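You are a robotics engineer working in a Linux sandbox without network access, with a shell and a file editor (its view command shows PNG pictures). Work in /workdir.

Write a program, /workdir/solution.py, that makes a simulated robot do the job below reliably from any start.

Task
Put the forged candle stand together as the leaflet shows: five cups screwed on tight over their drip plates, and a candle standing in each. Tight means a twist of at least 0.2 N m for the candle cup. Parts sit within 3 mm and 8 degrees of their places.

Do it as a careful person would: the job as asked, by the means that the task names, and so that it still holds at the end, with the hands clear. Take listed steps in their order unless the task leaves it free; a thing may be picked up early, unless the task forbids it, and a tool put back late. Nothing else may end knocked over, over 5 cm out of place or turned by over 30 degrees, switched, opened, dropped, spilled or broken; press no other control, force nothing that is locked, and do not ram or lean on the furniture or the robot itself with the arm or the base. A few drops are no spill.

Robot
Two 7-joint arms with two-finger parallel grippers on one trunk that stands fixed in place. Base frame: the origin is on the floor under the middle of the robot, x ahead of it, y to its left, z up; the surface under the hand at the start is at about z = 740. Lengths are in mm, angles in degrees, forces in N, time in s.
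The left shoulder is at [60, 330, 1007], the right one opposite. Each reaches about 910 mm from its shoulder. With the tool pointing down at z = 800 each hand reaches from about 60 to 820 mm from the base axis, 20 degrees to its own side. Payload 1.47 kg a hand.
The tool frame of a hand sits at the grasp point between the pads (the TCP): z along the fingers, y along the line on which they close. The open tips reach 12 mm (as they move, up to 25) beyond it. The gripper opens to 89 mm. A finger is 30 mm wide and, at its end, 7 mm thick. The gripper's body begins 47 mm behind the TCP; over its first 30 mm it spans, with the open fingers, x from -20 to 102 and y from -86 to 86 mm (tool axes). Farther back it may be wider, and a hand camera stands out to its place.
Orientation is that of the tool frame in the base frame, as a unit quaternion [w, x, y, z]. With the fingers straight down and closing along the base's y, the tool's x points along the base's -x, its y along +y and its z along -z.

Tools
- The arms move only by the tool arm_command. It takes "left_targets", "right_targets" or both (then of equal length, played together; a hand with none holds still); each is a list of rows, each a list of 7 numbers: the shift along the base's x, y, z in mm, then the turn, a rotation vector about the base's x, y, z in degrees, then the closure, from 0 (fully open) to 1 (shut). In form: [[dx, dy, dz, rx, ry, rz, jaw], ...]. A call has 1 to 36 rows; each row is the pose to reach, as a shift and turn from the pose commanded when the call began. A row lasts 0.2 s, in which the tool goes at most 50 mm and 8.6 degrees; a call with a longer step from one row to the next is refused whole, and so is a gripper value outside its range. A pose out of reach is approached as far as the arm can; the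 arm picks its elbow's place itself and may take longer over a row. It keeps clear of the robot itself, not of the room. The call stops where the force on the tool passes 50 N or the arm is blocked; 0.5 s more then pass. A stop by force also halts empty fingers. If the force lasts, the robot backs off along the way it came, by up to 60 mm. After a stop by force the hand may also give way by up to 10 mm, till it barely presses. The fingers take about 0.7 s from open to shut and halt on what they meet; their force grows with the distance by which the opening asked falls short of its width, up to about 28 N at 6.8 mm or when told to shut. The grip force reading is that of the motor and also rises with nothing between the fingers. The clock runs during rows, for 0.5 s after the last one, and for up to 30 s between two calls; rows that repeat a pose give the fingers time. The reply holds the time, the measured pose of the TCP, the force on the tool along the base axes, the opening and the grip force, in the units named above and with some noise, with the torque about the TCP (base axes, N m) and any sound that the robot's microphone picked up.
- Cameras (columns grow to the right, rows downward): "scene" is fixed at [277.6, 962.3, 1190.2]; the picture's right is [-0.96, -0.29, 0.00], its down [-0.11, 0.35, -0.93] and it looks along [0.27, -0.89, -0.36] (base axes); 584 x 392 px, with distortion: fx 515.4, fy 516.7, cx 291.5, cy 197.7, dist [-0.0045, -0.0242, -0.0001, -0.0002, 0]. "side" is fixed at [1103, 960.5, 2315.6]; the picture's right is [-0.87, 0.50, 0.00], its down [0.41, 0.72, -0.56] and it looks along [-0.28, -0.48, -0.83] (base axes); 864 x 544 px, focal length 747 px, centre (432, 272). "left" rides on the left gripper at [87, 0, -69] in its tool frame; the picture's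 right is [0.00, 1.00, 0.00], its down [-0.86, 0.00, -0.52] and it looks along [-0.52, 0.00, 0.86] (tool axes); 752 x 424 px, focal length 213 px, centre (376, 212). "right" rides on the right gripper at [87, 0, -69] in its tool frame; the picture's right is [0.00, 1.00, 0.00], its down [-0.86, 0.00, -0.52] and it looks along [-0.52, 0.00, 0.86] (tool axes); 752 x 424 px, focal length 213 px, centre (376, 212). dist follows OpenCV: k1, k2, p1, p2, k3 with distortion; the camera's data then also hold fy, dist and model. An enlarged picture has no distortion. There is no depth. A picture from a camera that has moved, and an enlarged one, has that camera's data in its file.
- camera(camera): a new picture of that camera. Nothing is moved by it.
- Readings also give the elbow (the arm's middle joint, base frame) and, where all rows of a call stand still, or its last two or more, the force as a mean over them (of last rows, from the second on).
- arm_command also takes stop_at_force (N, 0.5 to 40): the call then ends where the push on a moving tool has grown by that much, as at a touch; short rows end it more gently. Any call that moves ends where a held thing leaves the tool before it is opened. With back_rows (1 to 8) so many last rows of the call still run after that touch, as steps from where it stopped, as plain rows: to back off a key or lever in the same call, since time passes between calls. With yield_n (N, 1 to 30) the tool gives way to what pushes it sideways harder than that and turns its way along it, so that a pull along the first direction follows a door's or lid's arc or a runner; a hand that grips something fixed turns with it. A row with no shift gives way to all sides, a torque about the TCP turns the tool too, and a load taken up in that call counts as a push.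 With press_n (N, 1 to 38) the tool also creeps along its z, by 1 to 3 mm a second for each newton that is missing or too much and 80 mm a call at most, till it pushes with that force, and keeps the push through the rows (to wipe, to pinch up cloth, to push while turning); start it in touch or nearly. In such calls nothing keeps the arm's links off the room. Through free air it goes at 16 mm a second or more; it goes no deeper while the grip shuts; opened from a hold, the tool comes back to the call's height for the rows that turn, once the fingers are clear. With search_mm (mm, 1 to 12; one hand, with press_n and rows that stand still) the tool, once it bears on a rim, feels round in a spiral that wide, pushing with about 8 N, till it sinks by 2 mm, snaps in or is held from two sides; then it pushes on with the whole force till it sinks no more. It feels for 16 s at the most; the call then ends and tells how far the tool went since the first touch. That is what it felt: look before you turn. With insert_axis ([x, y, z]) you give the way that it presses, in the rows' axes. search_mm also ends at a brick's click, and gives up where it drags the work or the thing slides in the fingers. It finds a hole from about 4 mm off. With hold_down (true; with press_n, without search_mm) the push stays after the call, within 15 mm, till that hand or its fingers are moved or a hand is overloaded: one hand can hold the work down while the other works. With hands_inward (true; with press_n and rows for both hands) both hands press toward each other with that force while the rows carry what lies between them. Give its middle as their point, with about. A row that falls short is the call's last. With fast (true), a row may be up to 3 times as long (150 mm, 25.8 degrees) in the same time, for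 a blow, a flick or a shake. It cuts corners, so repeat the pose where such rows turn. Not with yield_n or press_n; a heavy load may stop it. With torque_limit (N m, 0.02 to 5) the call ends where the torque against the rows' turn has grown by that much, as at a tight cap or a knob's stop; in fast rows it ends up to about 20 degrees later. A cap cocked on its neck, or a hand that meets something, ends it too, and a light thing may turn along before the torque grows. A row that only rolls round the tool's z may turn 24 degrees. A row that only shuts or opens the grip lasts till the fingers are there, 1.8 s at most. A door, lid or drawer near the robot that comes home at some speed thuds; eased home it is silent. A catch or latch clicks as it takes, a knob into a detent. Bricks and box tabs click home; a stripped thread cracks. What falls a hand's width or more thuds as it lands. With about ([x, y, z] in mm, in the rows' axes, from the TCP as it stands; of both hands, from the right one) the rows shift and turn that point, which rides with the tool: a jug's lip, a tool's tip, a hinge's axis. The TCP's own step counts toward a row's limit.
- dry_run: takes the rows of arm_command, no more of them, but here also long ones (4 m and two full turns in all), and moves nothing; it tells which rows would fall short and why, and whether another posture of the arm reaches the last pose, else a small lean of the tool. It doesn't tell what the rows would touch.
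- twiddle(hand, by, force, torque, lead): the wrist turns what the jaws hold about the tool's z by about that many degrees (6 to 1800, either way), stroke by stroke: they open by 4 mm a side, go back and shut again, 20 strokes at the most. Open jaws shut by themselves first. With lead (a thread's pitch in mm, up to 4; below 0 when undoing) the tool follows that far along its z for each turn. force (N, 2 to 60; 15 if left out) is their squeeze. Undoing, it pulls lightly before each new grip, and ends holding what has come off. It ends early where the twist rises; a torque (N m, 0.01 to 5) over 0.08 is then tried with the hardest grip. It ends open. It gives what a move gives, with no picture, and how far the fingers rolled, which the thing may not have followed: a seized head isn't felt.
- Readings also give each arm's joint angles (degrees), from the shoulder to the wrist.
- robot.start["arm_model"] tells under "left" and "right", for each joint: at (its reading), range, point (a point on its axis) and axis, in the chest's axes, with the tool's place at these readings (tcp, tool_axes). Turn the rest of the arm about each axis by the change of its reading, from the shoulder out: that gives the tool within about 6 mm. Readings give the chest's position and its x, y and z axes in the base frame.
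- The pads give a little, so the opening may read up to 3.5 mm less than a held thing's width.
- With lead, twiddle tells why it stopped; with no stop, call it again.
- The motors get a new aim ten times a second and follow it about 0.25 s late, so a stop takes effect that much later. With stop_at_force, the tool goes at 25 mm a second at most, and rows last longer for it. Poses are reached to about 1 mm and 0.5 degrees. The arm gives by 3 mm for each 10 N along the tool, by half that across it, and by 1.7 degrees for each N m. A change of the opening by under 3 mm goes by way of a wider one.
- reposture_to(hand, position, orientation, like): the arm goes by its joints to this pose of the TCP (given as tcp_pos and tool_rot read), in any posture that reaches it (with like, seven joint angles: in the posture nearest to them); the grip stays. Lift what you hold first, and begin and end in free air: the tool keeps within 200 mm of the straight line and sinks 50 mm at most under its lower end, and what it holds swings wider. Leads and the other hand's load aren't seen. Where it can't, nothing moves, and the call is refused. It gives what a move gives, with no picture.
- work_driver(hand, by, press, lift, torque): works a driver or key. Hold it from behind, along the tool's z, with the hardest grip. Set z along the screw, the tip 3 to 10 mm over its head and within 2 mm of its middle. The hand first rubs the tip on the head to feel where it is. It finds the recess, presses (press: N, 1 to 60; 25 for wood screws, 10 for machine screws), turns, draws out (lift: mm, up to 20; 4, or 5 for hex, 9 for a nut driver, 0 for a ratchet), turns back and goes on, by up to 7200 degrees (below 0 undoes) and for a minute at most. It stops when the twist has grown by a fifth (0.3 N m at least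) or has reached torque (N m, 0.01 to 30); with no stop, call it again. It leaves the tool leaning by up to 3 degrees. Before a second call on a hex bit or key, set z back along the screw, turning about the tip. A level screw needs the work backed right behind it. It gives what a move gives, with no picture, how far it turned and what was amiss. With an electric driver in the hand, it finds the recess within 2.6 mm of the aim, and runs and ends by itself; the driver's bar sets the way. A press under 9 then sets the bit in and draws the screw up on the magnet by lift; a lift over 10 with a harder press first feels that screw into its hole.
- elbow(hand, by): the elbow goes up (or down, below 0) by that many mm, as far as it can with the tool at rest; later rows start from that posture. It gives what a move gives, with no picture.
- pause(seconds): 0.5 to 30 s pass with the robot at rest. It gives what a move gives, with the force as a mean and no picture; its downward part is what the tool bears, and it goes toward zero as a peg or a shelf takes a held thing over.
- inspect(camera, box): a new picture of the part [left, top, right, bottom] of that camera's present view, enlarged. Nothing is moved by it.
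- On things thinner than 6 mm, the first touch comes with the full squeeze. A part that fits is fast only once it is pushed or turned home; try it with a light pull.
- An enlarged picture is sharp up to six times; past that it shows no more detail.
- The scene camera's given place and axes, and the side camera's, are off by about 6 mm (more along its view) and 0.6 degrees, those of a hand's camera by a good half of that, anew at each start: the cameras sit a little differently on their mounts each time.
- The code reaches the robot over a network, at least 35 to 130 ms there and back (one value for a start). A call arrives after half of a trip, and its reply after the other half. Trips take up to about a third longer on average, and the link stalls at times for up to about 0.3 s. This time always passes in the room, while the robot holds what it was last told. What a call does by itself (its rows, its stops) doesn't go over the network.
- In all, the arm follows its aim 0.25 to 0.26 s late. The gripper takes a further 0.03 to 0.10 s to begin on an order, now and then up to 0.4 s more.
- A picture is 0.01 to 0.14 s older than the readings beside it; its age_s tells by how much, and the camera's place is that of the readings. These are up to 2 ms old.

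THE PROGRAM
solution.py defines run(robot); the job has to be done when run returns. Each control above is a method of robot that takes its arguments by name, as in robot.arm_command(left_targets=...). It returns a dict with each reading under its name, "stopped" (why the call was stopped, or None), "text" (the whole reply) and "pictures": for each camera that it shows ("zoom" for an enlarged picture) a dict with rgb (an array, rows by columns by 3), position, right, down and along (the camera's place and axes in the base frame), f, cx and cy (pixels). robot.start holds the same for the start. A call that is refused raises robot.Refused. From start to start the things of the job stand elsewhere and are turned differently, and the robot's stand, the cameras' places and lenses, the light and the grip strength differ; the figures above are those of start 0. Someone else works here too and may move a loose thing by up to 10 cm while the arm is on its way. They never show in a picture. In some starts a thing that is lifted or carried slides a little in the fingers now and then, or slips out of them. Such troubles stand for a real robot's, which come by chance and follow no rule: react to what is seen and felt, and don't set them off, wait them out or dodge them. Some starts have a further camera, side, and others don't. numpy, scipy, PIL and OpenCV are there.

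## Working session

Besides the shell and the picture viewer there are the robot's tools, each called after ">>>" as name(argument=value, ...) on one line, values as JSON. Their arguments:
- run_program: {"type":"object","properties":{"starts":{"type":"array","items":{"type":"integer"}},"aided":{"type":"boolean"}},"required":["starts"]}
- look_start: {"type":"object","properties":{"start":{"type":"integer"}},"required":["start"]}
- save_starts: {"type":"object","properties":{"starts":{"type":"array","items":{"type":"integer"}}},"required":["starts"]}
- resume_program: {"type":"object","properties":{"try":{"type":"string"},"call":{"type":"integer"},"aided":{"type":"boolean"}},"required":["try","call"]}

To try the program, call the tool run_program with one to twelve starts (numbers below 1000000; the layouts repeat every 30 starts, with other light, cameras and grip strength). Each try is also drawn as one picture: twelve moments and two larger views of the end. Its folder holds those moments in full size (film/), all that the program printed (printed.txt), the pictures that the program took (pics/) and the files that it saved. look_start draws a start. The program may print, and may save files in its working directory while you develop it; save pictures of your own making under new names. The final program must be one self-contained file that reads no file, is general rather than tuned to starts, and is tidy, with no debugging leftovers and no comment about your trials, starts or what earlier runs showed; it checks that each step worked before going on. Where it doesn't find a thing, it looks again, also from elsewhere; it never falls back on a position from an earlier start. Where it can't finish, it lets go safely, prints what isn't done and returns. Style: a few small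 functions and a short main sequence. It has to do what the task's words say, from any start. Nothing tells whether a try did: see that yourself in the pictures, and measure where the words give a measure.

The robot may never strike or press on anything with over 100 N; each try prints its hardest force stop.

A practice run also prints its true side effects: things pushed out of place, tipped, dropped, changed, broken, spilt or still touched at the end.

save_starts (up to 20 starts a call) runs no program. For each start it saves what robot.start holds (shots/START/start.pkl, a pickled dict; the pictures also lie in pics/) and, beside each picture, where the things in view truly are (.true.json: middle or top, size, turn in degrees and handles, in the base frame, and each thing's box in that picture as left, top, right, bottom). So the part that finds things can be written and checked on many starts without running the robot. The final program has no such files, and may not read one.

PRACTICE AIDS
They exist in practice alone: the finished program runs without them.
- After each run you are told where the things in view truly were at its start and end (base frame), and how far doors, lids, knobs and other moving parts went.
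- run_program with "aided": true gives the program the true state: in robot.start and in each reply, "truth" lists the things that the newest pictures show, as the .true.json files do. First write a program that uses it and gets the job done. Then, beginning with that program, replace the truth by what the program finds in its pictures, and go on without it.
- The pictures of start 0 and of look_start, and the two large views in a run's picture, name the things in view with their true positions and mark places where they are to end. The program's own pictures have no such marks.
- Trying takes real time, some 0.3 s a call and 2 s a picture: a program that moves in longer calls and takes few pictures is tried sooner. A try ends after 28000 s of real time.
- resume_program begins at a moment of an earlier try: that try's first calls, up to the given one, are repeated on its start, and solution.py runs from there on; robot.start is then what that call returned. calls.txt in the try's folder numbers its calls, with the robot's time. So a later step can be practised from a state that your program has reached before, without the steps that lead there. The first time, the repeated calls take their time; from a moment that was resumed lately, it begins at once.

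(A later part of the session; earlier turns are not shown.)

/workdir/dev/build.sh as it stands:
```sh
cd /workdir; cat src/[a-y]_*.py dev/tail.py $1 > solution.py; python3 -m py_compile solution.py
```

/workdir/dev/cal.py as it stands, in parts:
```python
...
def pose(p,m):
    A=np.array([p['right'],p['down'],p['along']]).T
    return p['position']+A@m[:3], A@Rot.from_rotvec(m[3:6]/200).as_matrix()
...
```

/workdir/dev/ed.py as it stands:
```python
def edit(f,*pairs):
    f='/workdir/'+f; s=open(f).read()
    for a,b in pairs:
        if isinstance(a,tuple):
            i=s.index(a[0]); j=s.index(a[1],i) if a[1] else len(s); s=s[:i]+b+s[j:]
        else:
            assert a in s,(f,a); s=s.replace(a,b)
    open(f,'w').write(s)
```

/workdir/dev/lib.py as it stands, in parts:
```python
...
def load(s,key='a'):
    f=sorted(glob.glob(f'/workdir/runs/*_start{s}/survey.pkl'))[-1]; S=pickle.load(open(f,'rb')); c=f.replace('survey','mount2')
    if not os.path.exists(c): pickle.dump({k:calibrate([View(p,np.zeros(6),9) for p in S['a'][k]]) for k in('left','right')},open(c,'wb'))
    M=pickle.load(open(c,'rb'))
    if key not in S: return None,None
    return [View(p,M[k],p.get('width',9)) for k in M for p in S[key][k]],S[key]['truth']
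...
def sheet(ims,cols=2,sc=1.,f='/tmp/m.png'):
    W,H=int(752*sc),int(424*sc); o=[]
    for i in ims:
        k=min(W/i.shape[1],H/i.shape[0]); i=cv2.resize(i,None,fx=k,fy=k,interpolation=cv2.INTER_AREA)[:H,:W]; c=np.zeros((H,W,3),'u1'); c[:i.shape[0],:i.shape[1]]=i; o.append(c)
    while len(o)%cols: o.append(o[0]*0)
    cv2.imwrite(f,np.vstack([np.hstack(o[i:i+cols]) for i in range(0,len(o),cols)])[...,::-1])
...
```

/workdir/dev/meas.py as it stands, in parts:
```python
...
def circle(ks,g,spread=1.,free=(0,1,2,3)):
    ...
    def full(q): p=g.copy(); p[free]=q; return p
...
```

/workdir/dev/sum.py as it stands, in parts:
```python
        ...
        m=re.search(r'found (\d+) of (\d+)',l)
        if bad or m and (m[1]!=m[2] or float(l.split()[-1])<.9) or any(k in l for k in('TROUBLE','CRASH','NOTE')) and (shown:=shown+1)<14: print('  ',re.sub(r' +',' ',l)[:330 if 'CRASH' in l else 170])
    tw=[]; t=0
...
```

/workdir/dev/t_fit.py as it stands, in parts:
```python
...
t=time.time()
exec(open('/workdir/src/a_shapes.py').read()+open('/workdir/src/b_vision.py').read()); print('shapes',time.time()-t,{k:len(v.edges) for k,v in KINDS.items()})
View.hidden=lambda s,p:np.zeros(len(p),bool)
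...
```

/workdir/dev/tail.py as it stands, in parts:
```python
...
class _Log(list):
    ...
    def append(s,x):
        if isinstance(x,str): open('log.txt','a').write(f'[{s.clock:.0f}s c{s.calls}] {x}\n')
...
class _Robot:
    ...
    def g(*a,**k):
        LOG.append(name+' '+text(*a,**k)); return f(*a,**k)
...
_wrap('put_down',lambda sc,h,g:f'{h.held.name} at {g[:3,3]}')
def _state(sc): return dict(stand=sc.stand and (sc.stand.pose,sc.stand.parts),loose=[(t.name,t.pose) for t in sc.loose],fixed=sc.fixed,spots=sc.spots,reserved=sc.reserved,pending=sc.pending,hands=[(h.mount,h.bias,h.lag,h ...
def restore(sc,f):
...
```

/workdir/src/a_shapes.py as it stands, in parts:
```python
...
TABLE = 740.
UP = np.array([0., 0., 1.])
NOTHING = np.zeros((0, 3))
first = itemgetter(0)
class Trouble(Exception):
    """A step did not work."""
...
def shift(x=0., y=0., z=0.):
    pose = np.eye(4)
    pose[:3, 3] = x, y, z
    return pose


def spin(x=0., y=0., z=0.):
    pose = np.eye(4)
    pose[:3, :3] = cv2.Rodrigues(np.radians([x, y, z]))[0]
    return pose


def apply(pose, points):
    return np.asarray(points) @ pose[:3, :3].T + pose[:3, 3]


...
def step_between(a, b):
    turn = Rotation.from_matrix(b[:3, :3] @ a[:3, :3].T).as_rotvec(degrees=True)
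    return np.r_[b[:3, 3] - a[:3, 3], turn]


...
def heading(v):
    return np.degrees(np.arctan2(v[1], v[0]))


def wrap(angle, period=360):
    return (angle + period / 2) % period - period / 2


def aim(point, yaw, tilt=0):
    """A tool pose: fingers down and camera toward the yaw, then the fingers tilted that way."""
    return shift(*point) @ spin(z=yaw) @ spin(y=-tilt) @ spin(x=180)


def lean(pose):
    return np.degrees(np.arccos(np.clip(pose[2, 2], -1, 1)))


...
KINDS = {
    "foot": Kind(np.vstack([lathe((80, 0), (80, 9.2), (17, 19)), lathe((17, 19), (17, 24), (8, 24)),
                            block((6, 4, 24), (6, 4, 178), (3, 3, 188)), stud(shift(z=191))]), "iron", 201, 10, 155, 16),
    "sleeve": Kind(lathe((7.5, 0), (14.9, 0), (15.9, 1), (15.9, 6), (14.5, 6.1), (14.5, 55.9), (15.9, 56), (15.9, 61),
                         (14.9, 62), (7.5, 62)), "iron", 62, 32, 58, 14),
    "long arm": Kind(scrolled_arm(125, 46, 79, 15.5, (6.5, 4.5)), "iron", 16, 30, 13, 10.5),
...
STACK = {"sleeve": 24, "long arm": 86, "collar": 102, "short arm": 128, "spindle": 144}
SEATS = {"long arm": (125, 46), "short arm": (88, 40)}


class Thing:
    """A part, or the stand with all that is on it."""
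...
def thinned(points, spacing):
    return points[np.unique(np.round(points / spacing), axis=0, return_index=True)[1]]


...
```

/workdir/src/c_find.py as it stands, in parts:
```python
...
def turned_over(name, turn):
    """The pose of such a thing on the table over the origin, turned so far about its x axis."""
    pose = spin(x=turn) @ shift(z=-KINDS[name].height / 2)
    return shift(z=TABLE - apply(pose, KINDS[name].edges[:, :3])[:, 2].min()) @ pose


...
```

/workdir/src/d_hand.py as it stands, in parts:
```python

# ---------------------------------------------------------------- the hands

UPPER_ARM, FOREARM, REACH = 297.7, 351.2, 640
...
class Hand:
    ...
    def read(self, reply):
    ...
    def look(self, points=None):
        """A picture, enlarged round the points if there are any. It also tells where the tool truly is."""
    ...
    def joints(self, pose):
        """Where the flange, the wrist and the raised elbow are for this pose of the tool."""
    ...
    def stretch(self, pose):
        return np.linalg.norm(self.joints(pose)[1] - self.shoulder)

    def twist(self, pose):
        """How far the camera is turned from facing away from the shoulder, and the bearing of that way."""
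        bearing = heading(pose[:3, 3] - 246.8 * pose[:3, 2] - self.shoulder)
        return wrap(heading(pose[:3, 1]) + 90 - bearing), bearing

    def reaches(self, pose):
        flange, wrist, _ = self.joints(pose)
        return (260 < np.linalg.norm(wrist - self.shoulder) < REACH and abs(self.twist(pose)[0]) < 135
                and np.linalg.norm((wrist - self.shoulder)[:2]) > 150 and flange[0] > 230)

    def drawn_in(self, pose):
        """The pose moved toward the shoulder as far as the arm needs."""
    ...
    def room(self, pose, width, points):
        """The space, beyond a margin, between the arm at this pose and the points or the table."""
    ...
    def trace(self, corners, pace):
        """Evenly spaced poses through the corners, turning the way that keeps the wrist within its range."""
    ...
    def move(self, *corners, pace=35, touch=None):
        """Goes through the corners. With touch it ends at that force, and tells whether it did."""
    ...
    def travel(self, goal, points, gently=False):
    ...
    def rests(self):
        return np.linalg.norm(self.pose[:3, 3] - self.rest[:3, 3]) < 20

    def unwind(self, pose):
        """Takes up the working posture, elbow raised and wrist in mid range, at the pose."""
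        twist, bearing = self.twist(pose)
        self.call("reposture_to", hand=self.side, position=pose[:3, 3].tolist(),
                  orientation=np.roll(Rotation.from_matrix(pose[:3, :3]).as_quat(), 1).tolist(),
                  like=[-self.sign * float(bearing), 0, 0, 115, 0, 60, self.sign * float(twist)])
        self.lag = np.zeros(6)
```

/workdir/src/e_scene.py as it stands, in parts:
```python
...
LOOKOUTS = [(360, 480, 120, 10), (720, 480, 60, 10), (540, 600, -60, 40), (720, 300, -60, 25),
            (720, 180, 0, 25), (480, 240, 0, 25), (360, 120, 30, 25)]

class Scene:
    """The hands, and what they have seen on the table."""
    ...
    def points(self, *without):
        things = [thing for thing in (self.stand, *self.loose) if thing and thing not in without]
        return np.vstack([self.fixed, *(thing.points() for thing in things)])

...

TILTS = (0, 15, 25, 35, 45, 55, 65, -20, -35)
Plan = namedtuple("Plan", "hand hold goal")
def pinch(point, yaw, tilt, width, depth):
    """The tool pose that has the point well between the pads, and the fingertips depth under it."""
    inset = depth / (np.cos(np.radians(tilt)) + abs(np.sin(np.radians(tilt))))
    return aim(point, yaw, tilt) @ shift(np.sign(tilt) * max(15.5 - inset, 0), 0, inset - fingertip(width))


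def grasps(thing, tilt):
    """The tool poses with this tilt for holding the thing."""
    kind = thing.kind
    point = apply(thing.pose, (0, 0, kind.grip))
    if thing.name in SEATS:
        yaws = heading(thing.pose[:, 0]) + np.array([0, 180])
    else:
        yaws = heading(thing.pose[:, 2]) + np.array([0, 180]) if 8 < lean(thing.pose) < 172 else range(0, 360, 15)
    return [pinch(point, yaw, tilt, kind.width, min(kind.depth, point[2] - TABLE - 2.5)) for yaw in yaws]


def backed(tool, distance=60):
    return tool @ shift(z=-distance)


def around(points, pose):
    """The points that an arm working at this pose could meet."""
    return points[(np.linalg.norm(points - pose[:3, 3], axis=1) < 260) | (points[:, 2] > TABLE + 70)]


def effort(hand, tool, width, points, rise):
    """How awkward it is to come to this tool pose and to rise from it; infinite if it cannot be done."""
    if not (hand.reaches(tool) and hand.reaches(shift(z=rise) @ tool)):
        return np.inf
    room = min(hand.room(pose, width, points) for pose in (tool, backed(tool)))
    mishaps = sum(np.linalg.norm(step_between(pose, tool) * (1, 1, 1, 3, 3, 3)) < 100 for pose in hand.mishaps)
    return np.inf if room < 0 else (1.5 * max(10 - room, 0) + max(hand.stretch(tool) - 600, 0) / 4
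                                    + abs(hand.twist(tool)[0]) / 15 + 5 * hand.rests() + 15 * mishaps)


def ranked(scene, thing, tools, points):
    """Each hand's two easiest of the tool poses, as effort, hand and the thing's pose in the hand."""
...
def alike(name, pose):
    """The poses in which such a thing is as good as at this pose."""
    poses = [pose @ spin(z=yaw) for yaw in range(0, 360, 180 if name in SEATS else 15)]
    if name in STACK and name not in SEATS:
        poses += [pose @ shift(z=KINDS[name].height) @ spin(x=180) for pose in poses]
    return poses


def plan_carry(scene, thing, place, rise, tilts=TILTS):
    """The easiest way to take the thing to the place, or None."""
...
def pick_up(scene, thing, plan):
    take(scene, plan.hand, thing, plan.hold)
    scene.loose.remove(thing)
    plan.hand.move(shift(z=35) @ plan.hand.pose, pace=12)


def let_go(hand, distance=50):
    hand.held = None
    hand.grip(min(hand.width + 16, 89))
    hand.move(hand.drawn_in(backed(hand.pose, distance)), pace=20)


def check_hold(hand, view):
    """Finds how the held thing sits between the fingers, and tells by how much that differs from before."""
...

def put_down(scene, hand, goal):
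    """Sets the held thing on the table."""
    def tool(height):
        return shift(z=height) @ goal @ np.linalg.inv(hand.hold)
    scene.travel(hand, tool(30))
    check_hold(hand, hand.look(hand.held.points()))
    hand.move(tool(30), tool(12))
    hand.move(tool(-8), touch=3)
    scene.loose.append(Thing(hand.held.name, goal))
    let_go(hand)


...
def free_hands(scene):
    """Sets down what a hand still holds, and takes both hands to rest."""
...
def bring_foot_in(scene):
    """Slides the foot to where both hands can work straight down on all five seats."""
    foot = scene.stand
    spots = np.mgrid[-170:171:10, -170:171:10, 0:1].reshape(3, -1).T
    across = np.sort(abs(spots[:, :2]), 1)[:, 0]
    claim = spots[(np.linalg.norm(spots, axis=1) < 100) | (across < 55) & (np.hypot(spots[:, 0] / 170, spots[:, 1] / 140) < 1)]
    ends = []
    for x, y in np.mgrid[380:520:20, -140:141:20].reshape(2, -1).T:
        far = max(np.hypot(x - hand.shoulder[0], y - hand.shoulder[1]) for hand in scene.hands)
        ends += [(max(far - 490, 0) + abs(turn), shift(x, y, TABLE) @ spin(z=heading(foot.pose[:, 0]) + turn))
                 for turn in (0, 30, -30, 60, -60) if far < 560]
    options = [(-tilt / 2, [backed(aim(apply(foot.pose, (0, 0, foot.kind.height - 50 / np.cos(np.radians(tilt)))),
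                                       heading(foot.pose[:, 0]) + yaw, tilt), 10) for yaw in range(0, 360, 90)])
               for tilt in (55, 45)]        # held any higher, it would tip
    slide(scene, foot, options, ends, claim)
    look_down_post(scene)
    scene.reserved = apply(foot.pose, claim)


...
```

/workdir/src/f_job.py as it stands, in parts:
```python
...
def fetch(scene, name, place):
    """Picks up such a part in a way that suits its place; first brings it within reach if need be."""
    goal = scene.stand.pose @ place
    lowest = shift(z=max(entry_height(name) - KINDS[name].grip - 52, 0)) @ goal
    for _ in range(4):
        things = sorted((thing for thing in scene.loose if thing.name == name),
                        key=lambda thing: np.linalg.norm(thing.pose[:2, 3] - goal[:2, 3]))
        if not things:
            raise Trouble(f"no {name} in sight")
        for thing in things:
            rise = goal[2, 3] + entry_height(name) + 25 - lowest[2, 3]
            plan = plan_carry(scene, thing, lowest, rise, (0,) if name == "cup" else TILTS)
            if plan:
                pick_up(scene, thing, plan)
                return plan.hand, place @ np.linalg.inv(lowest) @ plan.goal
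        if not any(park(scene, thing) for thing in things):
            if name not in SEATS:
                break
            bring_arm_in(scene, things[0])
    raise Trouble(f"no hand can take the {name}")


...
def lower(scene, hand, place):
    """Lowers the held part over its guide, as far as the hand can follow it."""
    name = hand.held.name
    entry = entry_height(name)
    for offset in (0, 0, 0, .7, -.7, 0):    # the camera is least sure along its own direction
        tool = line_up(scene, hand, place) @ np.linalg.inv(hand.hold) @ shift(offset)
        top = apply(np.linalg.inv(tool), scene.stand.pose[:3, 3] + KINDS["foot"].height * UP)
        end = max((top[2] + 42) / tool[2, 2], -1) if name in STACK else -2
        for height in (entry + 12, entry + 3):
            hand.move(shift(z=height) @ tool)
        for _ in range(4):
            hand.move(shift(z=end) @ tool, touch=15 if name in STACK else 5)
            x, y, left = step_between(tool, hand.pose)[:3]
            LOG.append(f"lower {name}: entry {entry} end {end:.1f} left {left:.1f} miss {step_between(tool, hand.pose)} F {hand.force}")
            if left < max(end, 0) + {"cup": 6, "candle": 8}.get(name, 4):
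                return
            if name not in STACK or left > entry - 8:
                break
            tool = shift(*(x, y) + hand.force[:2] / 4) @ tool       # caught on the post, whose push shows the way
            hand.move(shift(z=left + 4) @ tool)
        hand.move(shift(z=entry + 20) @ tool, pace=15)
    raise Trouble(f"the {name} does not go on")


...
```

```bash
cd /workdir && sed -i 's/float(l.split()\[-1\])<.9/float(l.split()[-1].strip("*"))<.7/' dev/sum.py && cat >> dev/lib.py <<'E'
class _Fake:
    start=pickle.load(open('/workdir/shots/0/start.pkl','rb'))
def getscene(run,c=None):
    fs=sorted(glob.glob(f'/workdir/runs/{run}/state_*.pkl'),key=lambda f:int(f.split('_')[-1][:-4]))
    f=[g for g in fs if c is None or int(g.split('_')[-1][:-4])<=c][-1]; d=pickle.load(open(f,'rb')); sc=Scene(_Fake)
    sc.stand=Thing('foot',d['stand'][0]); sc.stand.load(d['stand'][1]); sc.loose=[Thing(*a) for a in d['loose']]
    sc.fixed,sc.spots,sc.reserved,sc.pending=d['fixed'],d['spots'],d['reserved'],d.get('pending')
    for h in sc.hands: h.pose=h.rest
    return sc
def topview(sc,extra=(),k=.9):
    im=np.full((int(900*k),int(1300*k),3),255,'u1')
    def put(P,col):
        for x,y in P[:,:2]: cv2.circle(im,(int((700-y)*k),int((1050-x)*k)),1,col,-1)
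    put(sc.spots,(200,200,200)); put(sc.fixed,(200,120,0)); put(sc.stand.points(),(0,0,0))
    for t in sc.loose: put(t.points(),(0,0,255))
    for P in extra: put(P,(255,0,0))
    return im
E
sed -i 's/loose=\[(t.name,t.pose) for t in sc.loose\]/loose=[(t.name,t.pose,t.fallen) for t in sc.loose]/' dev/tail.py
python3 - <<'E'
exec(open('/workdir/dev/lib.py').read())
ims=[]
for r,c in (('028_start21',383),('028_start20',None),('028_start16',None),('028_start15',None)):
    sc=getscene(r,c); ims.append(topview(sc,k=.6)); print(r,sc.stand.pose[:3,3],[(t.name,t.pose[:3,3].round(),round(lean(t.pose)),round(heading(t.pose[:,2]))) for t in sc.loose if t.name!='candle'][:3])
sheet(ims)
E
grep -E "take|put_down|TROUBLE" runs/028_start21/log.txt | grep -B4 -m1 TROUBLE | cut -c1-120;  grep -B22 -m1 "TROUBLE the plate does" runs/028_start20/log.txt | cut -c1-170
```

```text
028_start21 [378.62  60.89 740.  ] [('cup', array([ 370., -342.,  740.]), 0, 0)]
028_start20 [381.27 -37.22 740.  ] [('cup', array([297., 186., 740.]), 0, 0), ('cup', array([743., -38., 740.]), 0, 0), ('cup', array([ 543., -150.,  740.]), 0, 0)]
028_start16 [302.39   9.58 740.  ] [('sleeve', array([493., 137., 740.]), 0, 0), ('cup', array([ 806., -221.,  740.]), 0, 0), ('plate', array([734., -95., 756.]), 0, 0)]
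028_start15 [380.27 -40.25 740.  ] [('cup', array([ 506., -115.,  754.]), 91, 160)]
[976s c356] take cup right [ 370.9 -342.   782.5] yaw 0 tilt 20
[986s c363] put_down cup at [ 370. -342.  740.]
[992s c369] take cup right [ 370.9 -342.   782.5] yaw 0 tilt 20
[1001s c376] put_down cup at [ 370. -342.  740.]
[1007s c382] TROUBLE no hand can take the cup
[769s c358] free_hands  cpu 183
[828s c391] stand 0.58
[848s c394]   fit#56 confirm 0.96 at [383.1 -38.1 931. ] moved [ 2.1 -0.9  1.  -0.1 -0.1  0. ]
[848s c394] confirm plate: score 0.96 off [ 2.1 -0.9  1.  -0.1 -0.1  0. ]
[851s c396]   fit#57 confirm 0.97 at [447.6  21.3 909. ] moved [ 1.5 -0.6  1.   0.7  0.9  0. ]
[851s c396] confirm plate: score 0.97 off [ 1.5 -0.6  1.   0.7  0.9  0. ]
[855s c398]   fit#58 confirm 0.89 at [318.3 -95.4 908.8] moved [ 2.5  1.   0.8 -0.1 -0.4 -0. ]
[855s c398] confirm plate: score 0.89 off [ 2.5  1.   0.8 -0.1 -0.4 -0. ]
[858s c400]   fit#59 confirm 0.91 at [ 466.5 -129.3  872.8] moved [ 1.1  0.1  0.8  0.4 -0.   0. ]
[858s c400] confirm plate: score 0.91 off [ 1.1  0.1  0.8  0.4 -0.   0. ]
[858s c400] found 11 of 11 lacking {} lowest candle [513 191 746] 1 1.10*; candle [517 415 745] 0 1.06
[858s c400] mount plate cpu 226
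[858s c400] take plate right [ 770.6 -266.9  774.3] yaw 45 tilt 0
[884s c403]   fit#60 sight 0.87 at [ 770.5 -266.5  756. ] moved [-0.2  0.4  0.   0.   0.   0. ]
[897s c410]   fit#61 check_hold 0.98 at [296.1  53.  926.1] moved [-0.3 -0.3  1.3  0.3  0.6  0.3]
[897s c410]   fit#62 line_up 1.07 at [381.7 -37.5 740. ] moved [ 0.7 -0.3  0.   0.   0.   0. ]
[901s c413] lower plate: entry 10 end -2.0 left 4.0 miss [-0.4  0.3  4.   0.   0.  -0.3] F [ 0.5 -0.6  2.9]
[902s c414] NOTE heard: thud
[905s c417]   fit#63 confirm 0.16 at [297.2  54.1 870.7] moved [ 0.8 -0.8 -1.3 -1.8  1.6  0. ]
[905s c417] confirm plate: score 0.16 off [ 0.8 -0.8 -1.3 -1.8  1.6  0. ]
[910s c419]   fit#64 confirm 0.12 at [295.9  55.7 876.6] moved [-0.6  0.8  4.6  5.1 -4.3 -0. ]
[910s c419] confirm plate: score 0.12 off [-0.6  0.8  4.6  5.1 -4.3 -0. ]
[910s c419] TROUBLE the plate does not sit on its place
```

View /tmp/m.png

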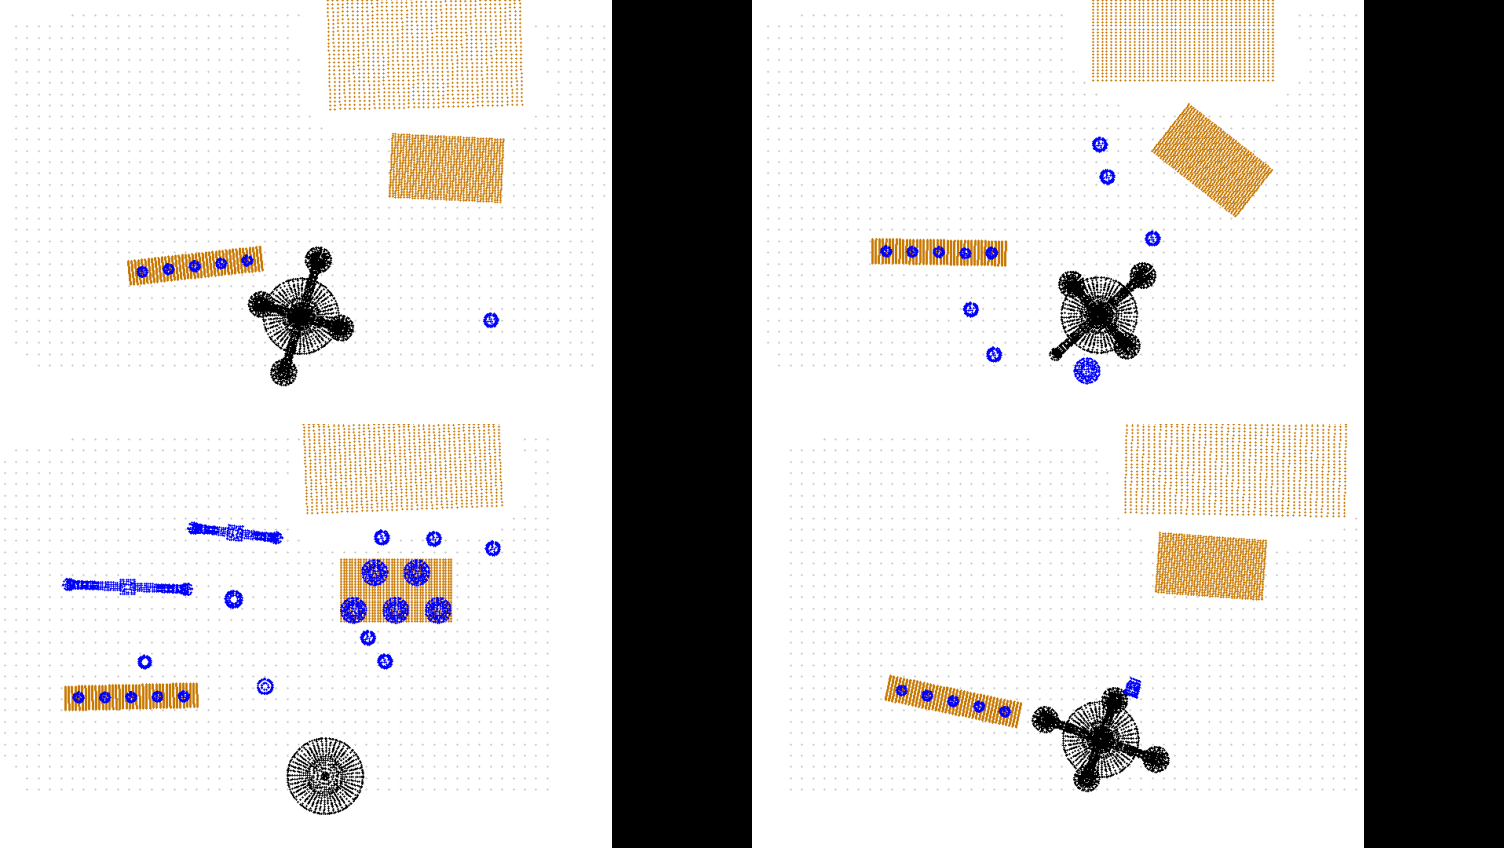

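```bash
cd /workdir && for k in plate cup candle; do echo $k: $(cat runs/02[578]_start*/log.txt | grep "lower $k" | sed -E 's/.*left (\S+).*/\1/' | python3 -c "
import sys,numpy as np
v=np.array([float(l) for l in sys.stdin]); b=np.floor(v).astype(int); print(len(v),{int(k):int((b==k).sum()) for k in np.unique(b)})"); done
for f in runs/02[4578]_start*/; do grep -B1 -E "TROUBLE.*(left the fingers)" $f/log.txt | grep TROUBLE | while read l; do c=$(echo $l | sed -E 's/.* c([0-9]+)\].*/\1/'); echo "$(basename $f) ${l:0:60} :: $(grep -E " c$((c-1))\]" $f/moves.txt | sed -E 's/.*-> (\[[^]]*\]).*/\1/') => $(grep -E " c$c\]" $f/moves.txt | sed -E 's/^[^]]*\] //; s/ F=.*q=[^]]*\]//; s/ +/ /g; s/the commanded.*//' | cut -c1-150)"; done; done | cut -c1-260
```

```text
plate: 100 {-4: 1, -3: 3, -2: 29, -1: 43, 0: 15, 3: 2, 4: 1, 5: 4, 6: 1, 8: 1}
cup: 78 {2: 17, 3: 58, 7: 1, 8: 1, 9: 1}
candle: 70 {-1: 9, 0: 41, 1: 11, 2: 2, 3: 1, 4: 1, 15: 1, 16: 2, 17: 1, 18: 1}
025_start1 [279s c142] TROUBLE the collar left the fingers :: [602.7, 324.4, 802.8] => left n=14 [-183.7 -327.1 193.9 0. -0. -42.7 1. ] -> [539.8, 209.6, 890.4] w=0.1 stopped in row 7 (left hand): the held thing left the tool; 
025_start3 [415s c238] TROUBLE the plate left the fingers :: [763.2, -117.3, 810.4] => right n=13 [-277.7 211.5 130.9 -0. 0. 35. 1. ] -> [763.3, -117.3, 810.7] w=0.0 stopped in row 2 (right hand): the held thing left the tool; 
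025_start5 [270s c133] TROUBLE the long arm left the fingers :: [776.5, 147.7, 804.4] => left n=17 [-396.2 -231.2 194.3 -0. -0.1 24.2 1. ] -> [562.5, 20.9, 912.0] w=0.0 stops so far: 1, the hardest at 50 N | stopped in row 11 (left hand): 
027_start12 [806s c307] TROUBLE the cup left the fingers :: [796.8, -161.7, 783.1] => right n=3 [-0.9 1. 35.3 0.1 -0. -0.1 1. ] -> [796.6, -163.3, 819.8] w=5.7 
028_start15 [486s c258] TROUBLE the cup left the fingers :: [433.1, -187.8, 813.1] => right n=14 [-48.9 147.4 192.4 0.2 0. 54.7 1. ] -> [417.4, -140.4, 975.3] w=0.0 heard: thud | stopped in row 9 (right hand): the held thing left the to
028_start17 [235s c112] TROUBLE the long arm left the fingers :: [843.2, 230.9, 807.5] => left n=19 [-403. -271.1 188.3 -0. -0. -121.6 1. ] -> [718.1, 146.7, 871.6] w=0.1 stopped in row 8 (left hand): the held thing left the tool; 
028_start17 [545s c279] TROUBLE the plate left the fingers :: [772.7, -243.8, 812.4] => right n=13 [-330.2 53.1 131.6 -0. 0. 78.6 1. ] -> [588.6, -217.5, 885.8] w=0.0 stopped in row 9 (right hand): the held thing left the tool; 
028_start19 [184s c75] TROUBLE the foot left the fingers :: [642.5, -0.8, 872.4] => right n=3 [-33.7 -6.9 35.1 0.1 0. 0.1 0.8] -> [607.6, -10.1, 908.0] w=15.8 
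028_start20 [214s c78] TROUBLE the foot left the fingers :: [368.6, -67.4, 867.6] => left n=3 [-27.3 -21.8 35.8 0. 0. 0. 0.8] -> [341.8, -88.4, 903.1] w=15.9 
028_start20 [601s c276] TROUBLE the plate left the fingers :: [624.8, -322.3, 809.2] => right n=14 [-309. 225.1 168.7 -0.2 -0.1 41.8 1. ] -> [492.9, -223.6, 899.2] w=0.0 stopped in row 8 (right hand): the held thing left the tool; 
028_start20 [769s c358] TROUBLE the plate left the fingers :: [773.1, -267.5, 778.7] => right n=3 [ 0.1 -0.3 35.7 -0. 0.1 0. 1. ] -> [772.8, -268.8, 813.2] w=0.1 stopped in row 3 (right hand): the held thing left the tool; 
```

```bash
cd /workdir && cat > /tmp/x.py <<'E'

def experiment(robot):
    sc=Scene(robot); free_hands(sc); rng=np.random.default_rng(int(abs(robot.start['left_tcp_pos'][0])*10)); out=[]
    h=sc.hands[int(rng.integers(2))]
    h.move(aim((380,300*h.sign,1050),0))
    while len(out)<350:
        goal=aim((rng.uniform(150,480),h.sign*rng.uniform(-250,550),rng.choice([755,775,900,1000])),rng.uniform(-180,180),rng.uniform(-30,60))
        fl,wr,el=h.joints(goal)
        if h.reaches(goal) or abs(h.twist(goal)[0])>135 or h.stretch(goal)>600 or h.room(goal,40,NOTHING)<0: continue
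        poses=h.trace([h.pose,shift(z=1050-goal[2,3])@goal,goal],45)
        if len(poses)>36: continue
        try: r=robot.dry_run(**{h.side+'_targets':[[*map(float,step_between(h.pose,p)),0.] for p in poses]})
        except robot.Refused as e: continue
        out.append((h.side,goal,len(poses),r['text']))
    _pickle.dump(out,open('dry.pkl','wb'))
E
sh dev/build.sh /tmp/x.py
```

```text
(no output)
```

>>> run_program(starts=[0,1], aided=true)

```text
start 0: the program ran to its end; ended at 45 s after 355 calls; force stops 0; side effects: none; picture: runs/029_start0/film.png
truly, at the start (base frame, mm): candle stand foot middle [687.0, 2.0, 840.0], turned -68.0 degrees; twisted sleeve middle [898.0, 204.0, 771.0], turned 28.0 degrees; long scrolled arm middle [771.0, 278.0, 768.0], turned -87.0 degrees; brass collar middle [511.0, 71.0, 753.0], turned -136.0 degrees; short scrolled arm middle [679.0, 440.0, 765.0], turned 91.0 degrees; bright spindle middle [688.0, 252.0, 763.0], turned 15.0 degrees; drip plate middle [585.0, -196.0, 760.0], turned -60.0 degrees; candle middle [521.0, 377.0, 791.0], turned -88.0 degrees; drip plate middle [631.0, -274.0, 760.0], turned -60.0 degrees; candle middle [523.0, 321.0, 791.0], turned -88.0 degrees; drip plate middle [676.0, -351.0, 760.0], turned -60.0 degrees; candle middle [525.0, 265.0, 791.0], turned -88.0 degrees; drip plate middle [677.0, -195.0, 760.0], turned -60.0 degrees; candle middle [527.0, 209.0, 791.0], turned -88.0 degrees; drip plate middle [722.0, -272.0, 760.0], turned -60.0 degrees; candle middle [529.0, 153.0, 791.0], turned -88.0 degrees
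truly, at the end (base frame, mm): candle stand foot middle [687.0, 2.0, 840.0], turned -68.0 degrees; twisted sleeve middle [898.0, 204.0, 771.0], turned 28.0 degrees; long scrolled arm middle [771.0, 278.0, 768.0], turned -87.0 degrees; brass collar middle [511.0, 71.0, 753.0], turned -136.0 degrees; short scrolled arm middle [679.0, 440.0, 765.0], turned 91.0 degrees; bright spindle middle [688.0, 252.0, 763.0], turned 15.0 degrees; drip plate middle [585.0, -196.0, 760.0], turned -60.0 degrees; candle middle [521.0, 377.0, 791.0], turned -88.0 degrees; drip plate middle [631.0, -274.0, 760.0], turned -60.0 degrees; candle middle [523.0, 321.0, 791.0], turned -88.0 degrees; drip plate middle [676.0, -351.0, 760.0], turned -60.0 degrees; candle middle [525.0, 265.0, 791.0], turned -88.0 degrees; drip plate middle [677.0, -195.0, 760.0], turned -60.0 degrees; candle middle [527.0, 209.0, 791.0], turned -88.0 degrees; drip plate middle [722.0, -272.0, 760.0], turned -60.0 degrees; candle middle [529.0, 153.0, 791.0], turned -88.0 degrees

start 1: the program ran to its end; ended at 45 s after 355 calls; force stops 0; side effects: none; picture: runs/029_start1/film.png
truly, at the start (base frame, mm): candle stand foot middle [791.0, 110.0, 840.0], turned -178.0 degrees; twisted sleeve middle [498.0, 43.0, 771.0], turned -47.0 degrees; long scrolled arm middle [937.0, 344.0, 768.0], turned -43.0 degrees; brass collar middle [604.0, 325.0, 753.0], turned 87.0 degrees; short scrolled arm middle [740.0, 350.0, 765.0], turned -91.0 degrees; bright spindle middle [639.0, 199.0, 763.0], turned 106.0 degrees; drip plate middle [700.0, -189.0, 760.0], turned -92.0 degrees; candle middle [402.0, 385.0, 791.0], turned -65.0 degrees; drip plate middle [697.0, -279.0, 760.0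], turned -92.0 degrees; candle middle [426.0, 335.0, 791.0], turned -65.0 degrees; drip plate middle [694.0, -369.0, 760.0], turned -92.0 degrees; candle middle [450.0, 284.0, 791.0], turned -65.0 degrees; drip plate middle [778.0, -236.0, 760.0], turned -92.0 degrees; candle middle [473.0, 233.0, 791.0], turned -65.0 degrees; drip plate middle [776.0, -326.0, 760.0], turned -92.0 degrees; candle middle [497.0, 182.0, 791.0], turned -65.0 degrees
truly, at the end (base frame, mm): candle stand foot middle [791.0, 110.0, 840.0], turned -178.0 degrees; twisted sleeve middle [498.0, 43.0, 771.0], turned -47.0 degrees; long scrolled arm middle [937.0, 344.0, 768.0], turned -43.0 degrees; brass collar middle [604.0, 325.0, 753.0], turned 87.0 degrees; short scrolled arm middle [740.0, 350.0, 765.0], turned -91.0 degrees; bright spindle middle [639.0, 199.0, 763.0], turned 106.0 degrees; drip plate middle [700.0, -189.0, 760.0], turned -92.0 degrees; candle middle [402.0, 385.0, 791.0], turned -65.0 degrees; drip plate middle [697.0, -279.0, 760.0], turned -92.0 degrees; candle middle [426.0, 335.0, 791.0], turned -65.0 degrees; drip plate middle [694.0, -369.0, 760.0], turned -92.0 degrees; candle middle [450.0, 284.0, 791.0], turned -65.0 degrees; drip plate middle [778.0, -236.0, 760.0], turned -92.0 degrees; candle middle [473.0, 233.0, 791.0], turned -65.0 degrees; drip plate middle [776.0, -326.0, 760.0], turned -92.0 degrees; candle middle [497.0, 182.0, 791.0], turned -65.0 degrees
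```

```bash
cd /workdir && cat > /tmp/a.py <<'E'
exec(open('/workdir/dev/lib.py').read())
import re
D=sum((pickle.load(open(f'runs/029_start{s}/dry.pkl','rb')) for s in (0,1)),[]); sc=Scene(_Fake); H={h.side:h for h in sc.hands}
print(Counter(d[0] for d in D))
K=Counter(); R=[]
for side,goal,n,t in D:
    line=[l for l in t.split('\n') if not l.startswith(('left_','right_','chest','clock'))]; tt=' '.join(line)
    why=re.findall(r'row \d+: ([^;]*);',tt); k=why[0][:30] if why else ('ok' if 'short' not in tt or 'no row' in tt else tt[:80]); K[k]+=1
    h=H[side]; fl,wr,el=h.joints(goal); R.append((k=='ok' or not why,h.stretch(goal),np.linalg.norm((wr-h.shoulder)[:2]),fl[0],fl[1]*h.sign,abs(h.twist(goal)[0]),180-lean(goal),np.linalg.norm((fl-h.shoulder)[:2]),fl[2]))
print(K.most_common(8)); R=np.array(R); np.save('/tmp/R.npy',R)
for name,c,b in (('stretch',1,range(0,340,30)),('horiz',2,range(0,300,30)),('flange x',3,range(-60,330,30)),('flange r',7,range(0,400,30))):
    print(name,' '.join(f'{lo}:{R[m,0].mean():.2f}({m.sum()})' for lo in b if (m:=(R[:,c]>=lo)&(R[:,c]<lo+30)).sum()))
E
python3 /tmp/a.py | cut -c1-500
```

```text
Counter({'right': 700})
[('ok', 529), ("the arm would meet the robot's", 85), ('the arm would meet the other a', 44), ('joint 2, 4 at its end (1 is at', 35), ('joint 4 at its end (1 is at th', 4), ('joint 2 at its end (1 is at th', 2), ('joint 4, 7 at its end (1 is at', 1)]
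stretch 0:0.00(5) 30:0.00(29) 60:0.00(31) 90:0.42(52) 120:0.79(47) 150:0.96(72) 180:0.97(100) 210:0.95(119) 240:0.99(95) 270:0.92(26) 300:1.00(11) 330:0.86(22)
horiz 0:0.17(18) 30:0.17(53) 60:0.35(37) 90:0.72(71) 120:0.95(78) 150:0.98(86) 180:0.95(85) 210:0.94(98) 240:0.98(49) 270:0.94(17)
flange x -60:0.00(1) -30:0.00(2) 0:0.33(6) 30:0.33(18) 60:0.19(26) 90:0.45(40) 120:0.51(73) 150:0.62(93) 180:0.77(99) 210:0.88(92) 240:0.95(80) 270:1.00(69) 300:1.00(49)
flange r 0:0.00(3) 30:0.17(6) 60:0.16(19) 90:0.18(34) 120:0.30(43) 150:0.67(49) 180:0.90(79) 210:0.97(78) 240:0.95(78) 270:0.96(107) 300:0.94(66) 330:0.96(26) 360:1.00(7) 390:0.85(20)
```

```bash
cd /workdir && python3 -c "
import numpy as np; np.set_printoptions(suppress=True,precision=0,linewidth=200)
R=np.load('/tmp/R.npy'); m=(R[:,1]>170)&(R[:,2]>125); print(m.sum(),R[m,0].mean()); print(R[m&(R[:,0]==0)][:,1:]); m&=R[:,3]>170; print(m.sum(),R[m,0].mean())"
```

```text
453 0.8609271523178808
[[ 524.  523.  222. -243.    4.   19.  595. 1008.]
 [ 288.  263.  195.   41.   25.   45.  319.  930.]
 [ 237.  233.  243.   84.   60.   26.  307.  977.]
 [ 347.  333.  112.  -74.  112.   27.  407. 1121.]
 [ 463.  445.  142. -184.   78.   13.  520. 1141.]
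 [ 385.  385.  199. -107.   33.   18.  458. 1010.]
 [ 591.  591.  204. -317.   44.   29.  663.  991.]
 [ 449.  449.  176. -180.    2.   12.  523. 1017.]
 [ 541.  525.  126. -266.   59.   25.  599. 1124.]
 [ 401.  401.  213. -121.  125.    1.  477. 1002.]
 [ 578.  574.  152. -312.  105.   45.  649.  929.]
 [ 211.  168.  130.  120.    7.   45.  222.  930.]
 [ 534.  532.  146. -272.   95.   39.  608.  966.]
 [ 337.  330.  177.  -51.   23.   29.  399.  972.]
 [ 425.  422.   95. -167.   89.   35.  498.  957.]
 [ 422.  422.  196. -139.    8.   29.  489.  972.]
 [ 518.  514.  121. -253.  110.   50.  587. 1060.]
 [ 545.  532.  104. -274.   65.   28.  606. 1117.]
 [ 496.  491.   54. -232.  116.   47.  562. 1068.]
 [ 457.  434.  -40. -166.  105.   52.  506. 1153.]
 [ 488.  487.  126. -229.   99.   56.  562. 1038.]
 [ 365.  364.  186.  -90.   35.   15.  438.  994.]
 [ 230.  230.   87.   32.  135.   33.  299.  962.]
 [ 338.  235.  178.   42.  126.    6.  311. 1246.]
 [ 222.  222.  138.   43.  123.   16.  297.  992.]
 [ 401.  385.   31. -120.   55.   52.  451. 1152.]
 [ 468.  464.    6. -206.   87.   43.  539. 1079.]
 [ 440.  437.   99. -181.  100.   51.  512. 1055.]
 [ 591.  587.  189. -319.  103.   47.  662. 1069.]
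 [ 517.  493.   82. -228.  123.   52.  559. 1152.]
 [ 193.  193.  132.   71.   73.   15.  269.  994.]
 [ 192.  189.   48.   66.   92.   30.  265.  968.]
 [ 254.  213.  142.   79.    1.   47.  265.  924.]
 [ 471.  470.  113. -212.   64.   27.  545.  994.]
 [ 456.  455.   58. -201.   87.   29.  531.  990.]
 [ 589.  589.  157. -324.  126.   29.  661.  971.]
 [ 469.  447.  227. -166.  126.    2.  523. 1147.]
 [ 526.  505.  191. -235.    3.   10.  580. 1143.]
 [ 396.  362.   58. -101.   50.   37.  431. 1198.]
 [ 517.  502.  143. -241.  107.   26.  577. 1121.]
 [ 529.  529.  186. -260.  116.   30.  603.  990.]
 [ 557.  557.   98. -299.  130.   24.  630.  980.]
 [ 531.  526.  194. -254.  109.   45.  599. 1075.]
 [ 231.  204.   72.   51.  105.   23.  279. 1127.]
 [ 415.  338.  217.  -53.  126.    1.  414. 1247.]
 [ 403.  403.  136. -142.  122.   17.  478.  991.]
 [ 564.  506.  173. -236.   11.   21.  577. 1230.]
 [ 450.  449.  134. -190.   66.    4.  525. 1021.]
 [ 417.  412.    2. -153.   99.   44.  487.  933.]
 [ 195.  195.  234.  123.   68.   21.  270.  986.]
 [ 497.  479.  201. -207.   17.    6.  555. 1146.]
 [ 450.  431.  131. -172.   68.   11.  507. 1142.]
 [ 466.  464.   -2. -207.   96.   40.  540.  965.]
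 [ 284.  283.  159.  -12.  123.   28.  356.  993.]
 [ 514.  508.  -14. -246.  107.   52.  581.  907.]
 [ 452.  451.  129. -192.   81.   29.  526.  971.]
 [ 470.  470.  118. -209.   49.   29.  542.  972.]
 [ 408.  393.  189. -118.   21.   15.  466. 1138.]
 [ 493.  456.   81. -200.   75.   32.  530. 1210.]
 [ 229.  229.  220.   73.    3.   15.  303.  993.]
 [ 436.  433.  117. -173.  123.   27.  506.  975.]
 [ 539.  532.  146. -268.  111.   55.  604.  897.]
 [ 474.  474.  137. -214.   74.   13.  550.  995.]]
344 0.936046511627907
```

```bash
cd /workdir && cp -r src /tmp/src_028 && python3 - <<'E'
exec(open('dev/ed.py').read())
edit('src/a_shapes.py',
('''SEATS = {"long arm": (125, 46), "short arm": (88, 40)}
''','''SEATS = {"long arm": (125, 46), "short arm": (88, 40)}
REVERSIBLE = ("sleeve", "collar", "spindle")
'''))
edit('src/d_hand.py',
('''        return (260 < np.linalg.norm(wrist - self.shoulder) < REACH and abs(self.twist(pose)[0]) < 135
                and np.linalg.norm((wrist - self.shoulder)[:2]) > 150 and flange[0] > 230)
''','''        return (180 < np.linalg.norm(wrist - self.shoulder) < REACH and np.linalg.norm((wrist - self.shoulder)[:2]) > 130
                and abs(self.twist(pose)[0]) < 135 and flange[0] > np.clip(330 - self.sign * flange[1], 120, 230))
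'''))
edit('src/e_scene.py',
('''(720, 180, 0, 25), (480, 240, 0, 25), (360, 120, 30, 25)]''','''(720, 180, 0, 25), (480, 240, 0, 25), (360, 120, 30, 25), (320, 200, -80, 25)]'''),
('''TILTS = (0, 15, 25, 35, 45, 55, 65, -20, -35)''','''TILTS = (0, 15, 25, 35, 45, 55, 65, -15, -25, -35)'''),
(('def grasps','def backed'),'''def grasps(thing, tilt):
    """The tool poses with this tilt for holding the thing."""
    kind, angle, toward = thing.kind, lean(thing.pose), heading(thing.pose[:, 2])
    grip = kind.grip if angle < 20 or thing.name == "plate" else .55 * kind.height
    if thing.name in SEATS and angle < 45:
        grip, yaws = kind.grip, heading(thing.pose[:, 0]) + np.array([0, 180])
    elif thing.name in SEATS:               # on its side: by the ends of its hub, over the bar
        grip, yaws = 7 + 30 * np.cos(np.radians(tilt)), [toward + 180 * (tilt > 0)]
    elif 8 < angle < 172:
        yaws = toward + np.arange(0, 360, 90 if thing.name in ("cup", "collar") else 180)
    else:
        yaws = range(0, 360, 15)
    point = apply(thing.pose, (0, 0, grip))
    floor = max(thing.points()[:, 2].min() * thing.fallen, TABLE)
    return [pinch(point, yaw, tilt, kind.width, min(kind.depth, max(point[2] - floor - 2.5, 1.5))) for yaw in yaws]


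'''),
('''max(hand.stretch(tool) - 600, 0) / 4''','''max(abs(hand.stretch(tool) - 430) - 170, 0) / 4'''),
('''    if name in STACK and name not in SEATS:
''','''    if name in REVERSIBLE:
'''),
(('def put_down','# ------'),'''def unrest(name, pose):
    """How far from standing such a thing ends when it is let go in this pose; infinite if that is unsure."""
    angle = min(lean(pose), 180 - lean(pose)) if name in REVERSIBLE else lean(pose)
    if angle < (6 if name == "candle" else 12):
        return 3 * angle
    if name == "plate" and angle < 105:     # off its edge it drops on its base
        return 100 + angle if angle < 83 else np.inf
    return 300 if abs(angle - 90) < 15 else 600 if angle > 168 else np.inf


def free_spots(scene, thing):
    """Spots on the table within easy reach, the roomy and near ones first."""
    spots = scene.spots[scene.spots[:, 0] > 290]
    reach = np.min([np.linalg.norm(spots - hand.shoulder[:2], axis=1) for hand in scene.hands], 0)
    way = np.linalg.norm(spots - thing.pose[:2, 3], axis=1)
    space = cKDTree(np.r_[scene.points(thing), scene.reserved][:, :2]).query(spots)[0]
    cost = way + 6 * np.maximum(120 - space, 0)
    return spots[[index for index in np.argsort(cost) if 340 < reach[index] < 640 and way[index] > 50]]


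def plan_landing(scene, thing, holds):
    """The best way to set the thing on a free spot, with one of the holds (effort, hand, hold), or None."""
    points, spots = scene.points(thing), free_spots(scene, thing)[:100:7]
    taken = cKDTree(np.r_[points, scene.reserved][:, :2])
    ways = [(cost + abs(tilt) / 3 + unrest(thing.name, aim(UP, 0, tilt) @ hold), hand, hold, tilt)
            for cost, hand, hold in holds for tilt in TILTS]
    for _, hand, hold, tilt in sorted((way for way in ways if way[0] < np.inf), key=first):
        rated = [(np.inf, None)]
        for yaw in range(0, 360, 30):
            pose = aim(UP, yaw, tilt) @ hold
            body = apply(pose, thinned(thing.outline, 8))
            for index, spot in enumerate(spots):
                offset = np.r_[spot - body.mean(0)[:2], TABLE - apply(pose, thing.outline)[:, 2].min()]
                goal, space = shift(*offset) @ pose, taken.query((body + offset)[:, :2])[0].min()
                if space > 25 and index < min(rated, key=first)[0]:
                    rated.append((index + max(60 - space, 0) + effort(hand, goal @ np.linalg.inv(hold), hand.width + 16,
                                                                       around(points, goal), 30), goal))
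        cost, goal = min(rated, key=first)
        if cost < np.inf:
            return Plan(hand, hold, goal)
    return None


def put_down(scene, hand, goal):
    """Sets the held thing on the table, and notes where it comes to rest if that is sure."""
    def tool(height):
        return shift(z=height) @ goal @ np.linalg.inv(hand.hold)
    thing = hand.held
    scene.travel(hand, tool(35))
    check_hold(hand, hand.look(thing.points()))
    hand.move(tool(35), tool(22))
    hand.move(tool(-8), touch=3)
    let_go(hand)
    if unrest(thing.name, goal) < 100:
        middle = apply(goal, (0, 0, thing.kind.height / 2))
        scene.loose.append(Thing(thing.name, shift(*middle[:2], TABLE) @ spin(z=heading(goal[:, 0]))))
    elif unrest(thing.name, goal) >= 300:
        scene.loose.append(Thing(thing.name, goal, fallen=True))


def park(scene, thing):
    """Moves the thing to a free spot, and stands it up as far as one move can; tells whether a hand could."""
    points = scene.points(thing)
    plan = plan_landing(scene, thing, [(cost + abs(tilt) / 3, hand, hold) for tilt in TILTS
                                       for cost, hand, hold in ranked(scene, thing, grasps(thing, tilt), points)])
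    if plan:
        pick_up(scene, thing, plan)
        put_down(scene, plan.hand, plan.goal)
    return plan is not None


def free_hands(scene):
    """Sets down what a hand still holds, and takes both hands to rest."""
    for hand in scene.hands:
        rise = 40
        if hand.held and np.linalg.norm((hand.held.pose - scene.stand.pose)[:2, 3]) < 20:
            rise = max(rise, TABLE + 225 - hand.held.points()[:, 2].min())
        if not hand.rests():
            hand.move(hand.drawn_in(shift(z=rise if scene.stand else max(1040 - hand.pose[2, 3], 0)) @ hand.pose), pace=15)
        if hand.held:
            check_hold(hand, hand.look(hand.held.points()))
            plan = plan_landing(scene, hand.held, [(0, hand, hand.hold)])
            if not plan:
                raise Trouble(f"no place to set the {hand.held.name} down")
            put_down(scene, hand, plan.goal)
    for hand in scene.hands:
        if scene.stand and not hand.rests():
            try:
                hand.travel(hand.rest, scene.points())
            except Trouble:                 # wound up: go by the joints, high over everything
                hand.move(hand.drawn_in(shift(z=max(1150 - hand.pose[2, 3], 0)) @ hand.pose))
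                hand.unwind(shift(z=90) @ hand.rest)
        hand.unwind(hand.rest)


'''),
('''        ends += [(max(far - 490, 0) + abs(turn), shift''','''        ends += [(max(far - 520, 0) + abs(x - 450) / 4 + abs(turn), shift'''),
('''hand.width + 16,
                                                                       around''','''thing.kind.width + 16,
                                                                       around'''),
)
edit('src/f_job.py',
('''{"cup": 6, "candle": 8}.get(name, 4)''','''{"plate": 2, "cup": 5.5, "candle": 8}.get(name, 4)'''),
('''    for _ in range(4):
        things''','''    for _ in range(5):
        things'''),
('''            plan = plan_carry(scene, thing, lowest''','''            plan = lean(thing.pose) < 20 and plan_carry(scene, thing, lowest'''),
)
E
grep -n "def plan_carry" -A14 src/e_scene.py | head -3; cat > /tmp/a.py <<'E'
exec(open('/workdir/dev/lib.py').read())
def show(p,t): 
    if not p: return None
    a=t.pose@np.linalg.inv(p.hold); b=p.goal@np.linalg.inv(p.hold); f=lambda q:f'{q[:3,3].round()} y{wrap(heading(q[:3,1])+90):.0f} t{(180-lean(q))*np.sign(q[2,0]):.0f}'
    return p.hand.side,f(a),f(b),round(lean(p.goal))
def pp(sc,t):
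    t0=time.time(); points=sc.points(t); p=plan_landing(sc,t,[(c+abs(ti)/3,h,hold) for ti in TILTS for c,h,hold in ranked(sc,t,grasps(t,ti),points)]); print(t.name,t.pose[:3,3].round(),round(lean(t.pose)),show(p,t),f'{time.time()-t0:.1f}s')
if __name__=='__main__':
  for r,n in (('028_start15','cup'),('028_start17','plate'),('028_start20','plate'),('028_start21','cup')):
    sc=getscene(r); t=[t for t in sc.loose if t.name==n][0]; t.fallen=True; pp(sc,t)
  sc=getscene('028_start21')
  for n in KINDS:
    for turn in (90,180):
        if n=='foot' or turn==180 and n not in('cup','plate') or n=='plate' and turn==90: continue
        t=Thing(n,shift(620,150)@spin(z=40)@turned_over(n,turn),True); pp(sc,t)
E
python3 /tmp/a.py | cut -c1-200
```

```text
131:def plan_carry(scene, thing, place, rise, tilts=TILTS):
132-    """The easiest way to take the thing to the place, or None."""
133-    points, best = scene.points(thing), (np.inf, None)
cup [ 506. -115.  754.] 91 ('left', '[ 488. -111.  772.] y-110 t-35', '[604.  93. 772.] y-30 t-0', 91) 1.3s
plate [ 678. -228.  747.] 2 ('right', '[ 678. -227.  772.] y15 t0', '[ 540. -462.  765.] y-30 t0', 2) 2.3s
plate [263. -11. 748.] 179 None 2.4s
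cup [ 370. -342.  740.] 0 ('right', '[ 370. -342.  779.] y0 t0', '[ 419. -366.  779.] y0 t0', 0) 1.5s
sleeve [600. 174. 756.] 90 ('left', '[623. 147. 771.] y-50 t-25', '[658. 178. 775.] y-90 t65', 0) 1.1s
long arm [615. 156. 755.] 90 ('left', '[637. 130. 773.] y-50 t-25', '[591. 499. 774.] y0 t65', 0) 1.0s
collar [612. 160. 758.] 90 ('left', '[621. 149. 776.] y-50 t-25', '[659. 156. 759.] y-90 t55', 10) 4.2s
short arm [615. 156. 755.] 90 ('left', '[637. 130. 773.] y-50 t-25', '[674. 299. 774.] y-60 t65', 0) 1.0s
spindle [605. 168. 754.] 90 ('left', '[620. 150. 770.] y-50 t-15', '[659. 179. 768.] y-90 t65', 10) 2.7s
plate [620. 150. 748.] 180 ('left', '[620. 150. 761.] y-15 t0', '[660. 114. 761.] y-30 t0', 180) 8.8s
cup [609. 163. 755.] 90 ('left', '[622. 148. 771.] y-50 t-25', '[659. 202. 764.] y-90 t55', 10) 4.9s
cup [620. 150. 774.] 180 ('left', '[621. 149. 771.] y-60 t-25', '[659. 129. 761.] y-90 t55', 100) 7.2s
candle [590. 185. 751.] 90 ('left', '[623. 147. 772.] y-50 t-25', '[659. 208. 790.] y-90 t65', 0) 1.7s
```

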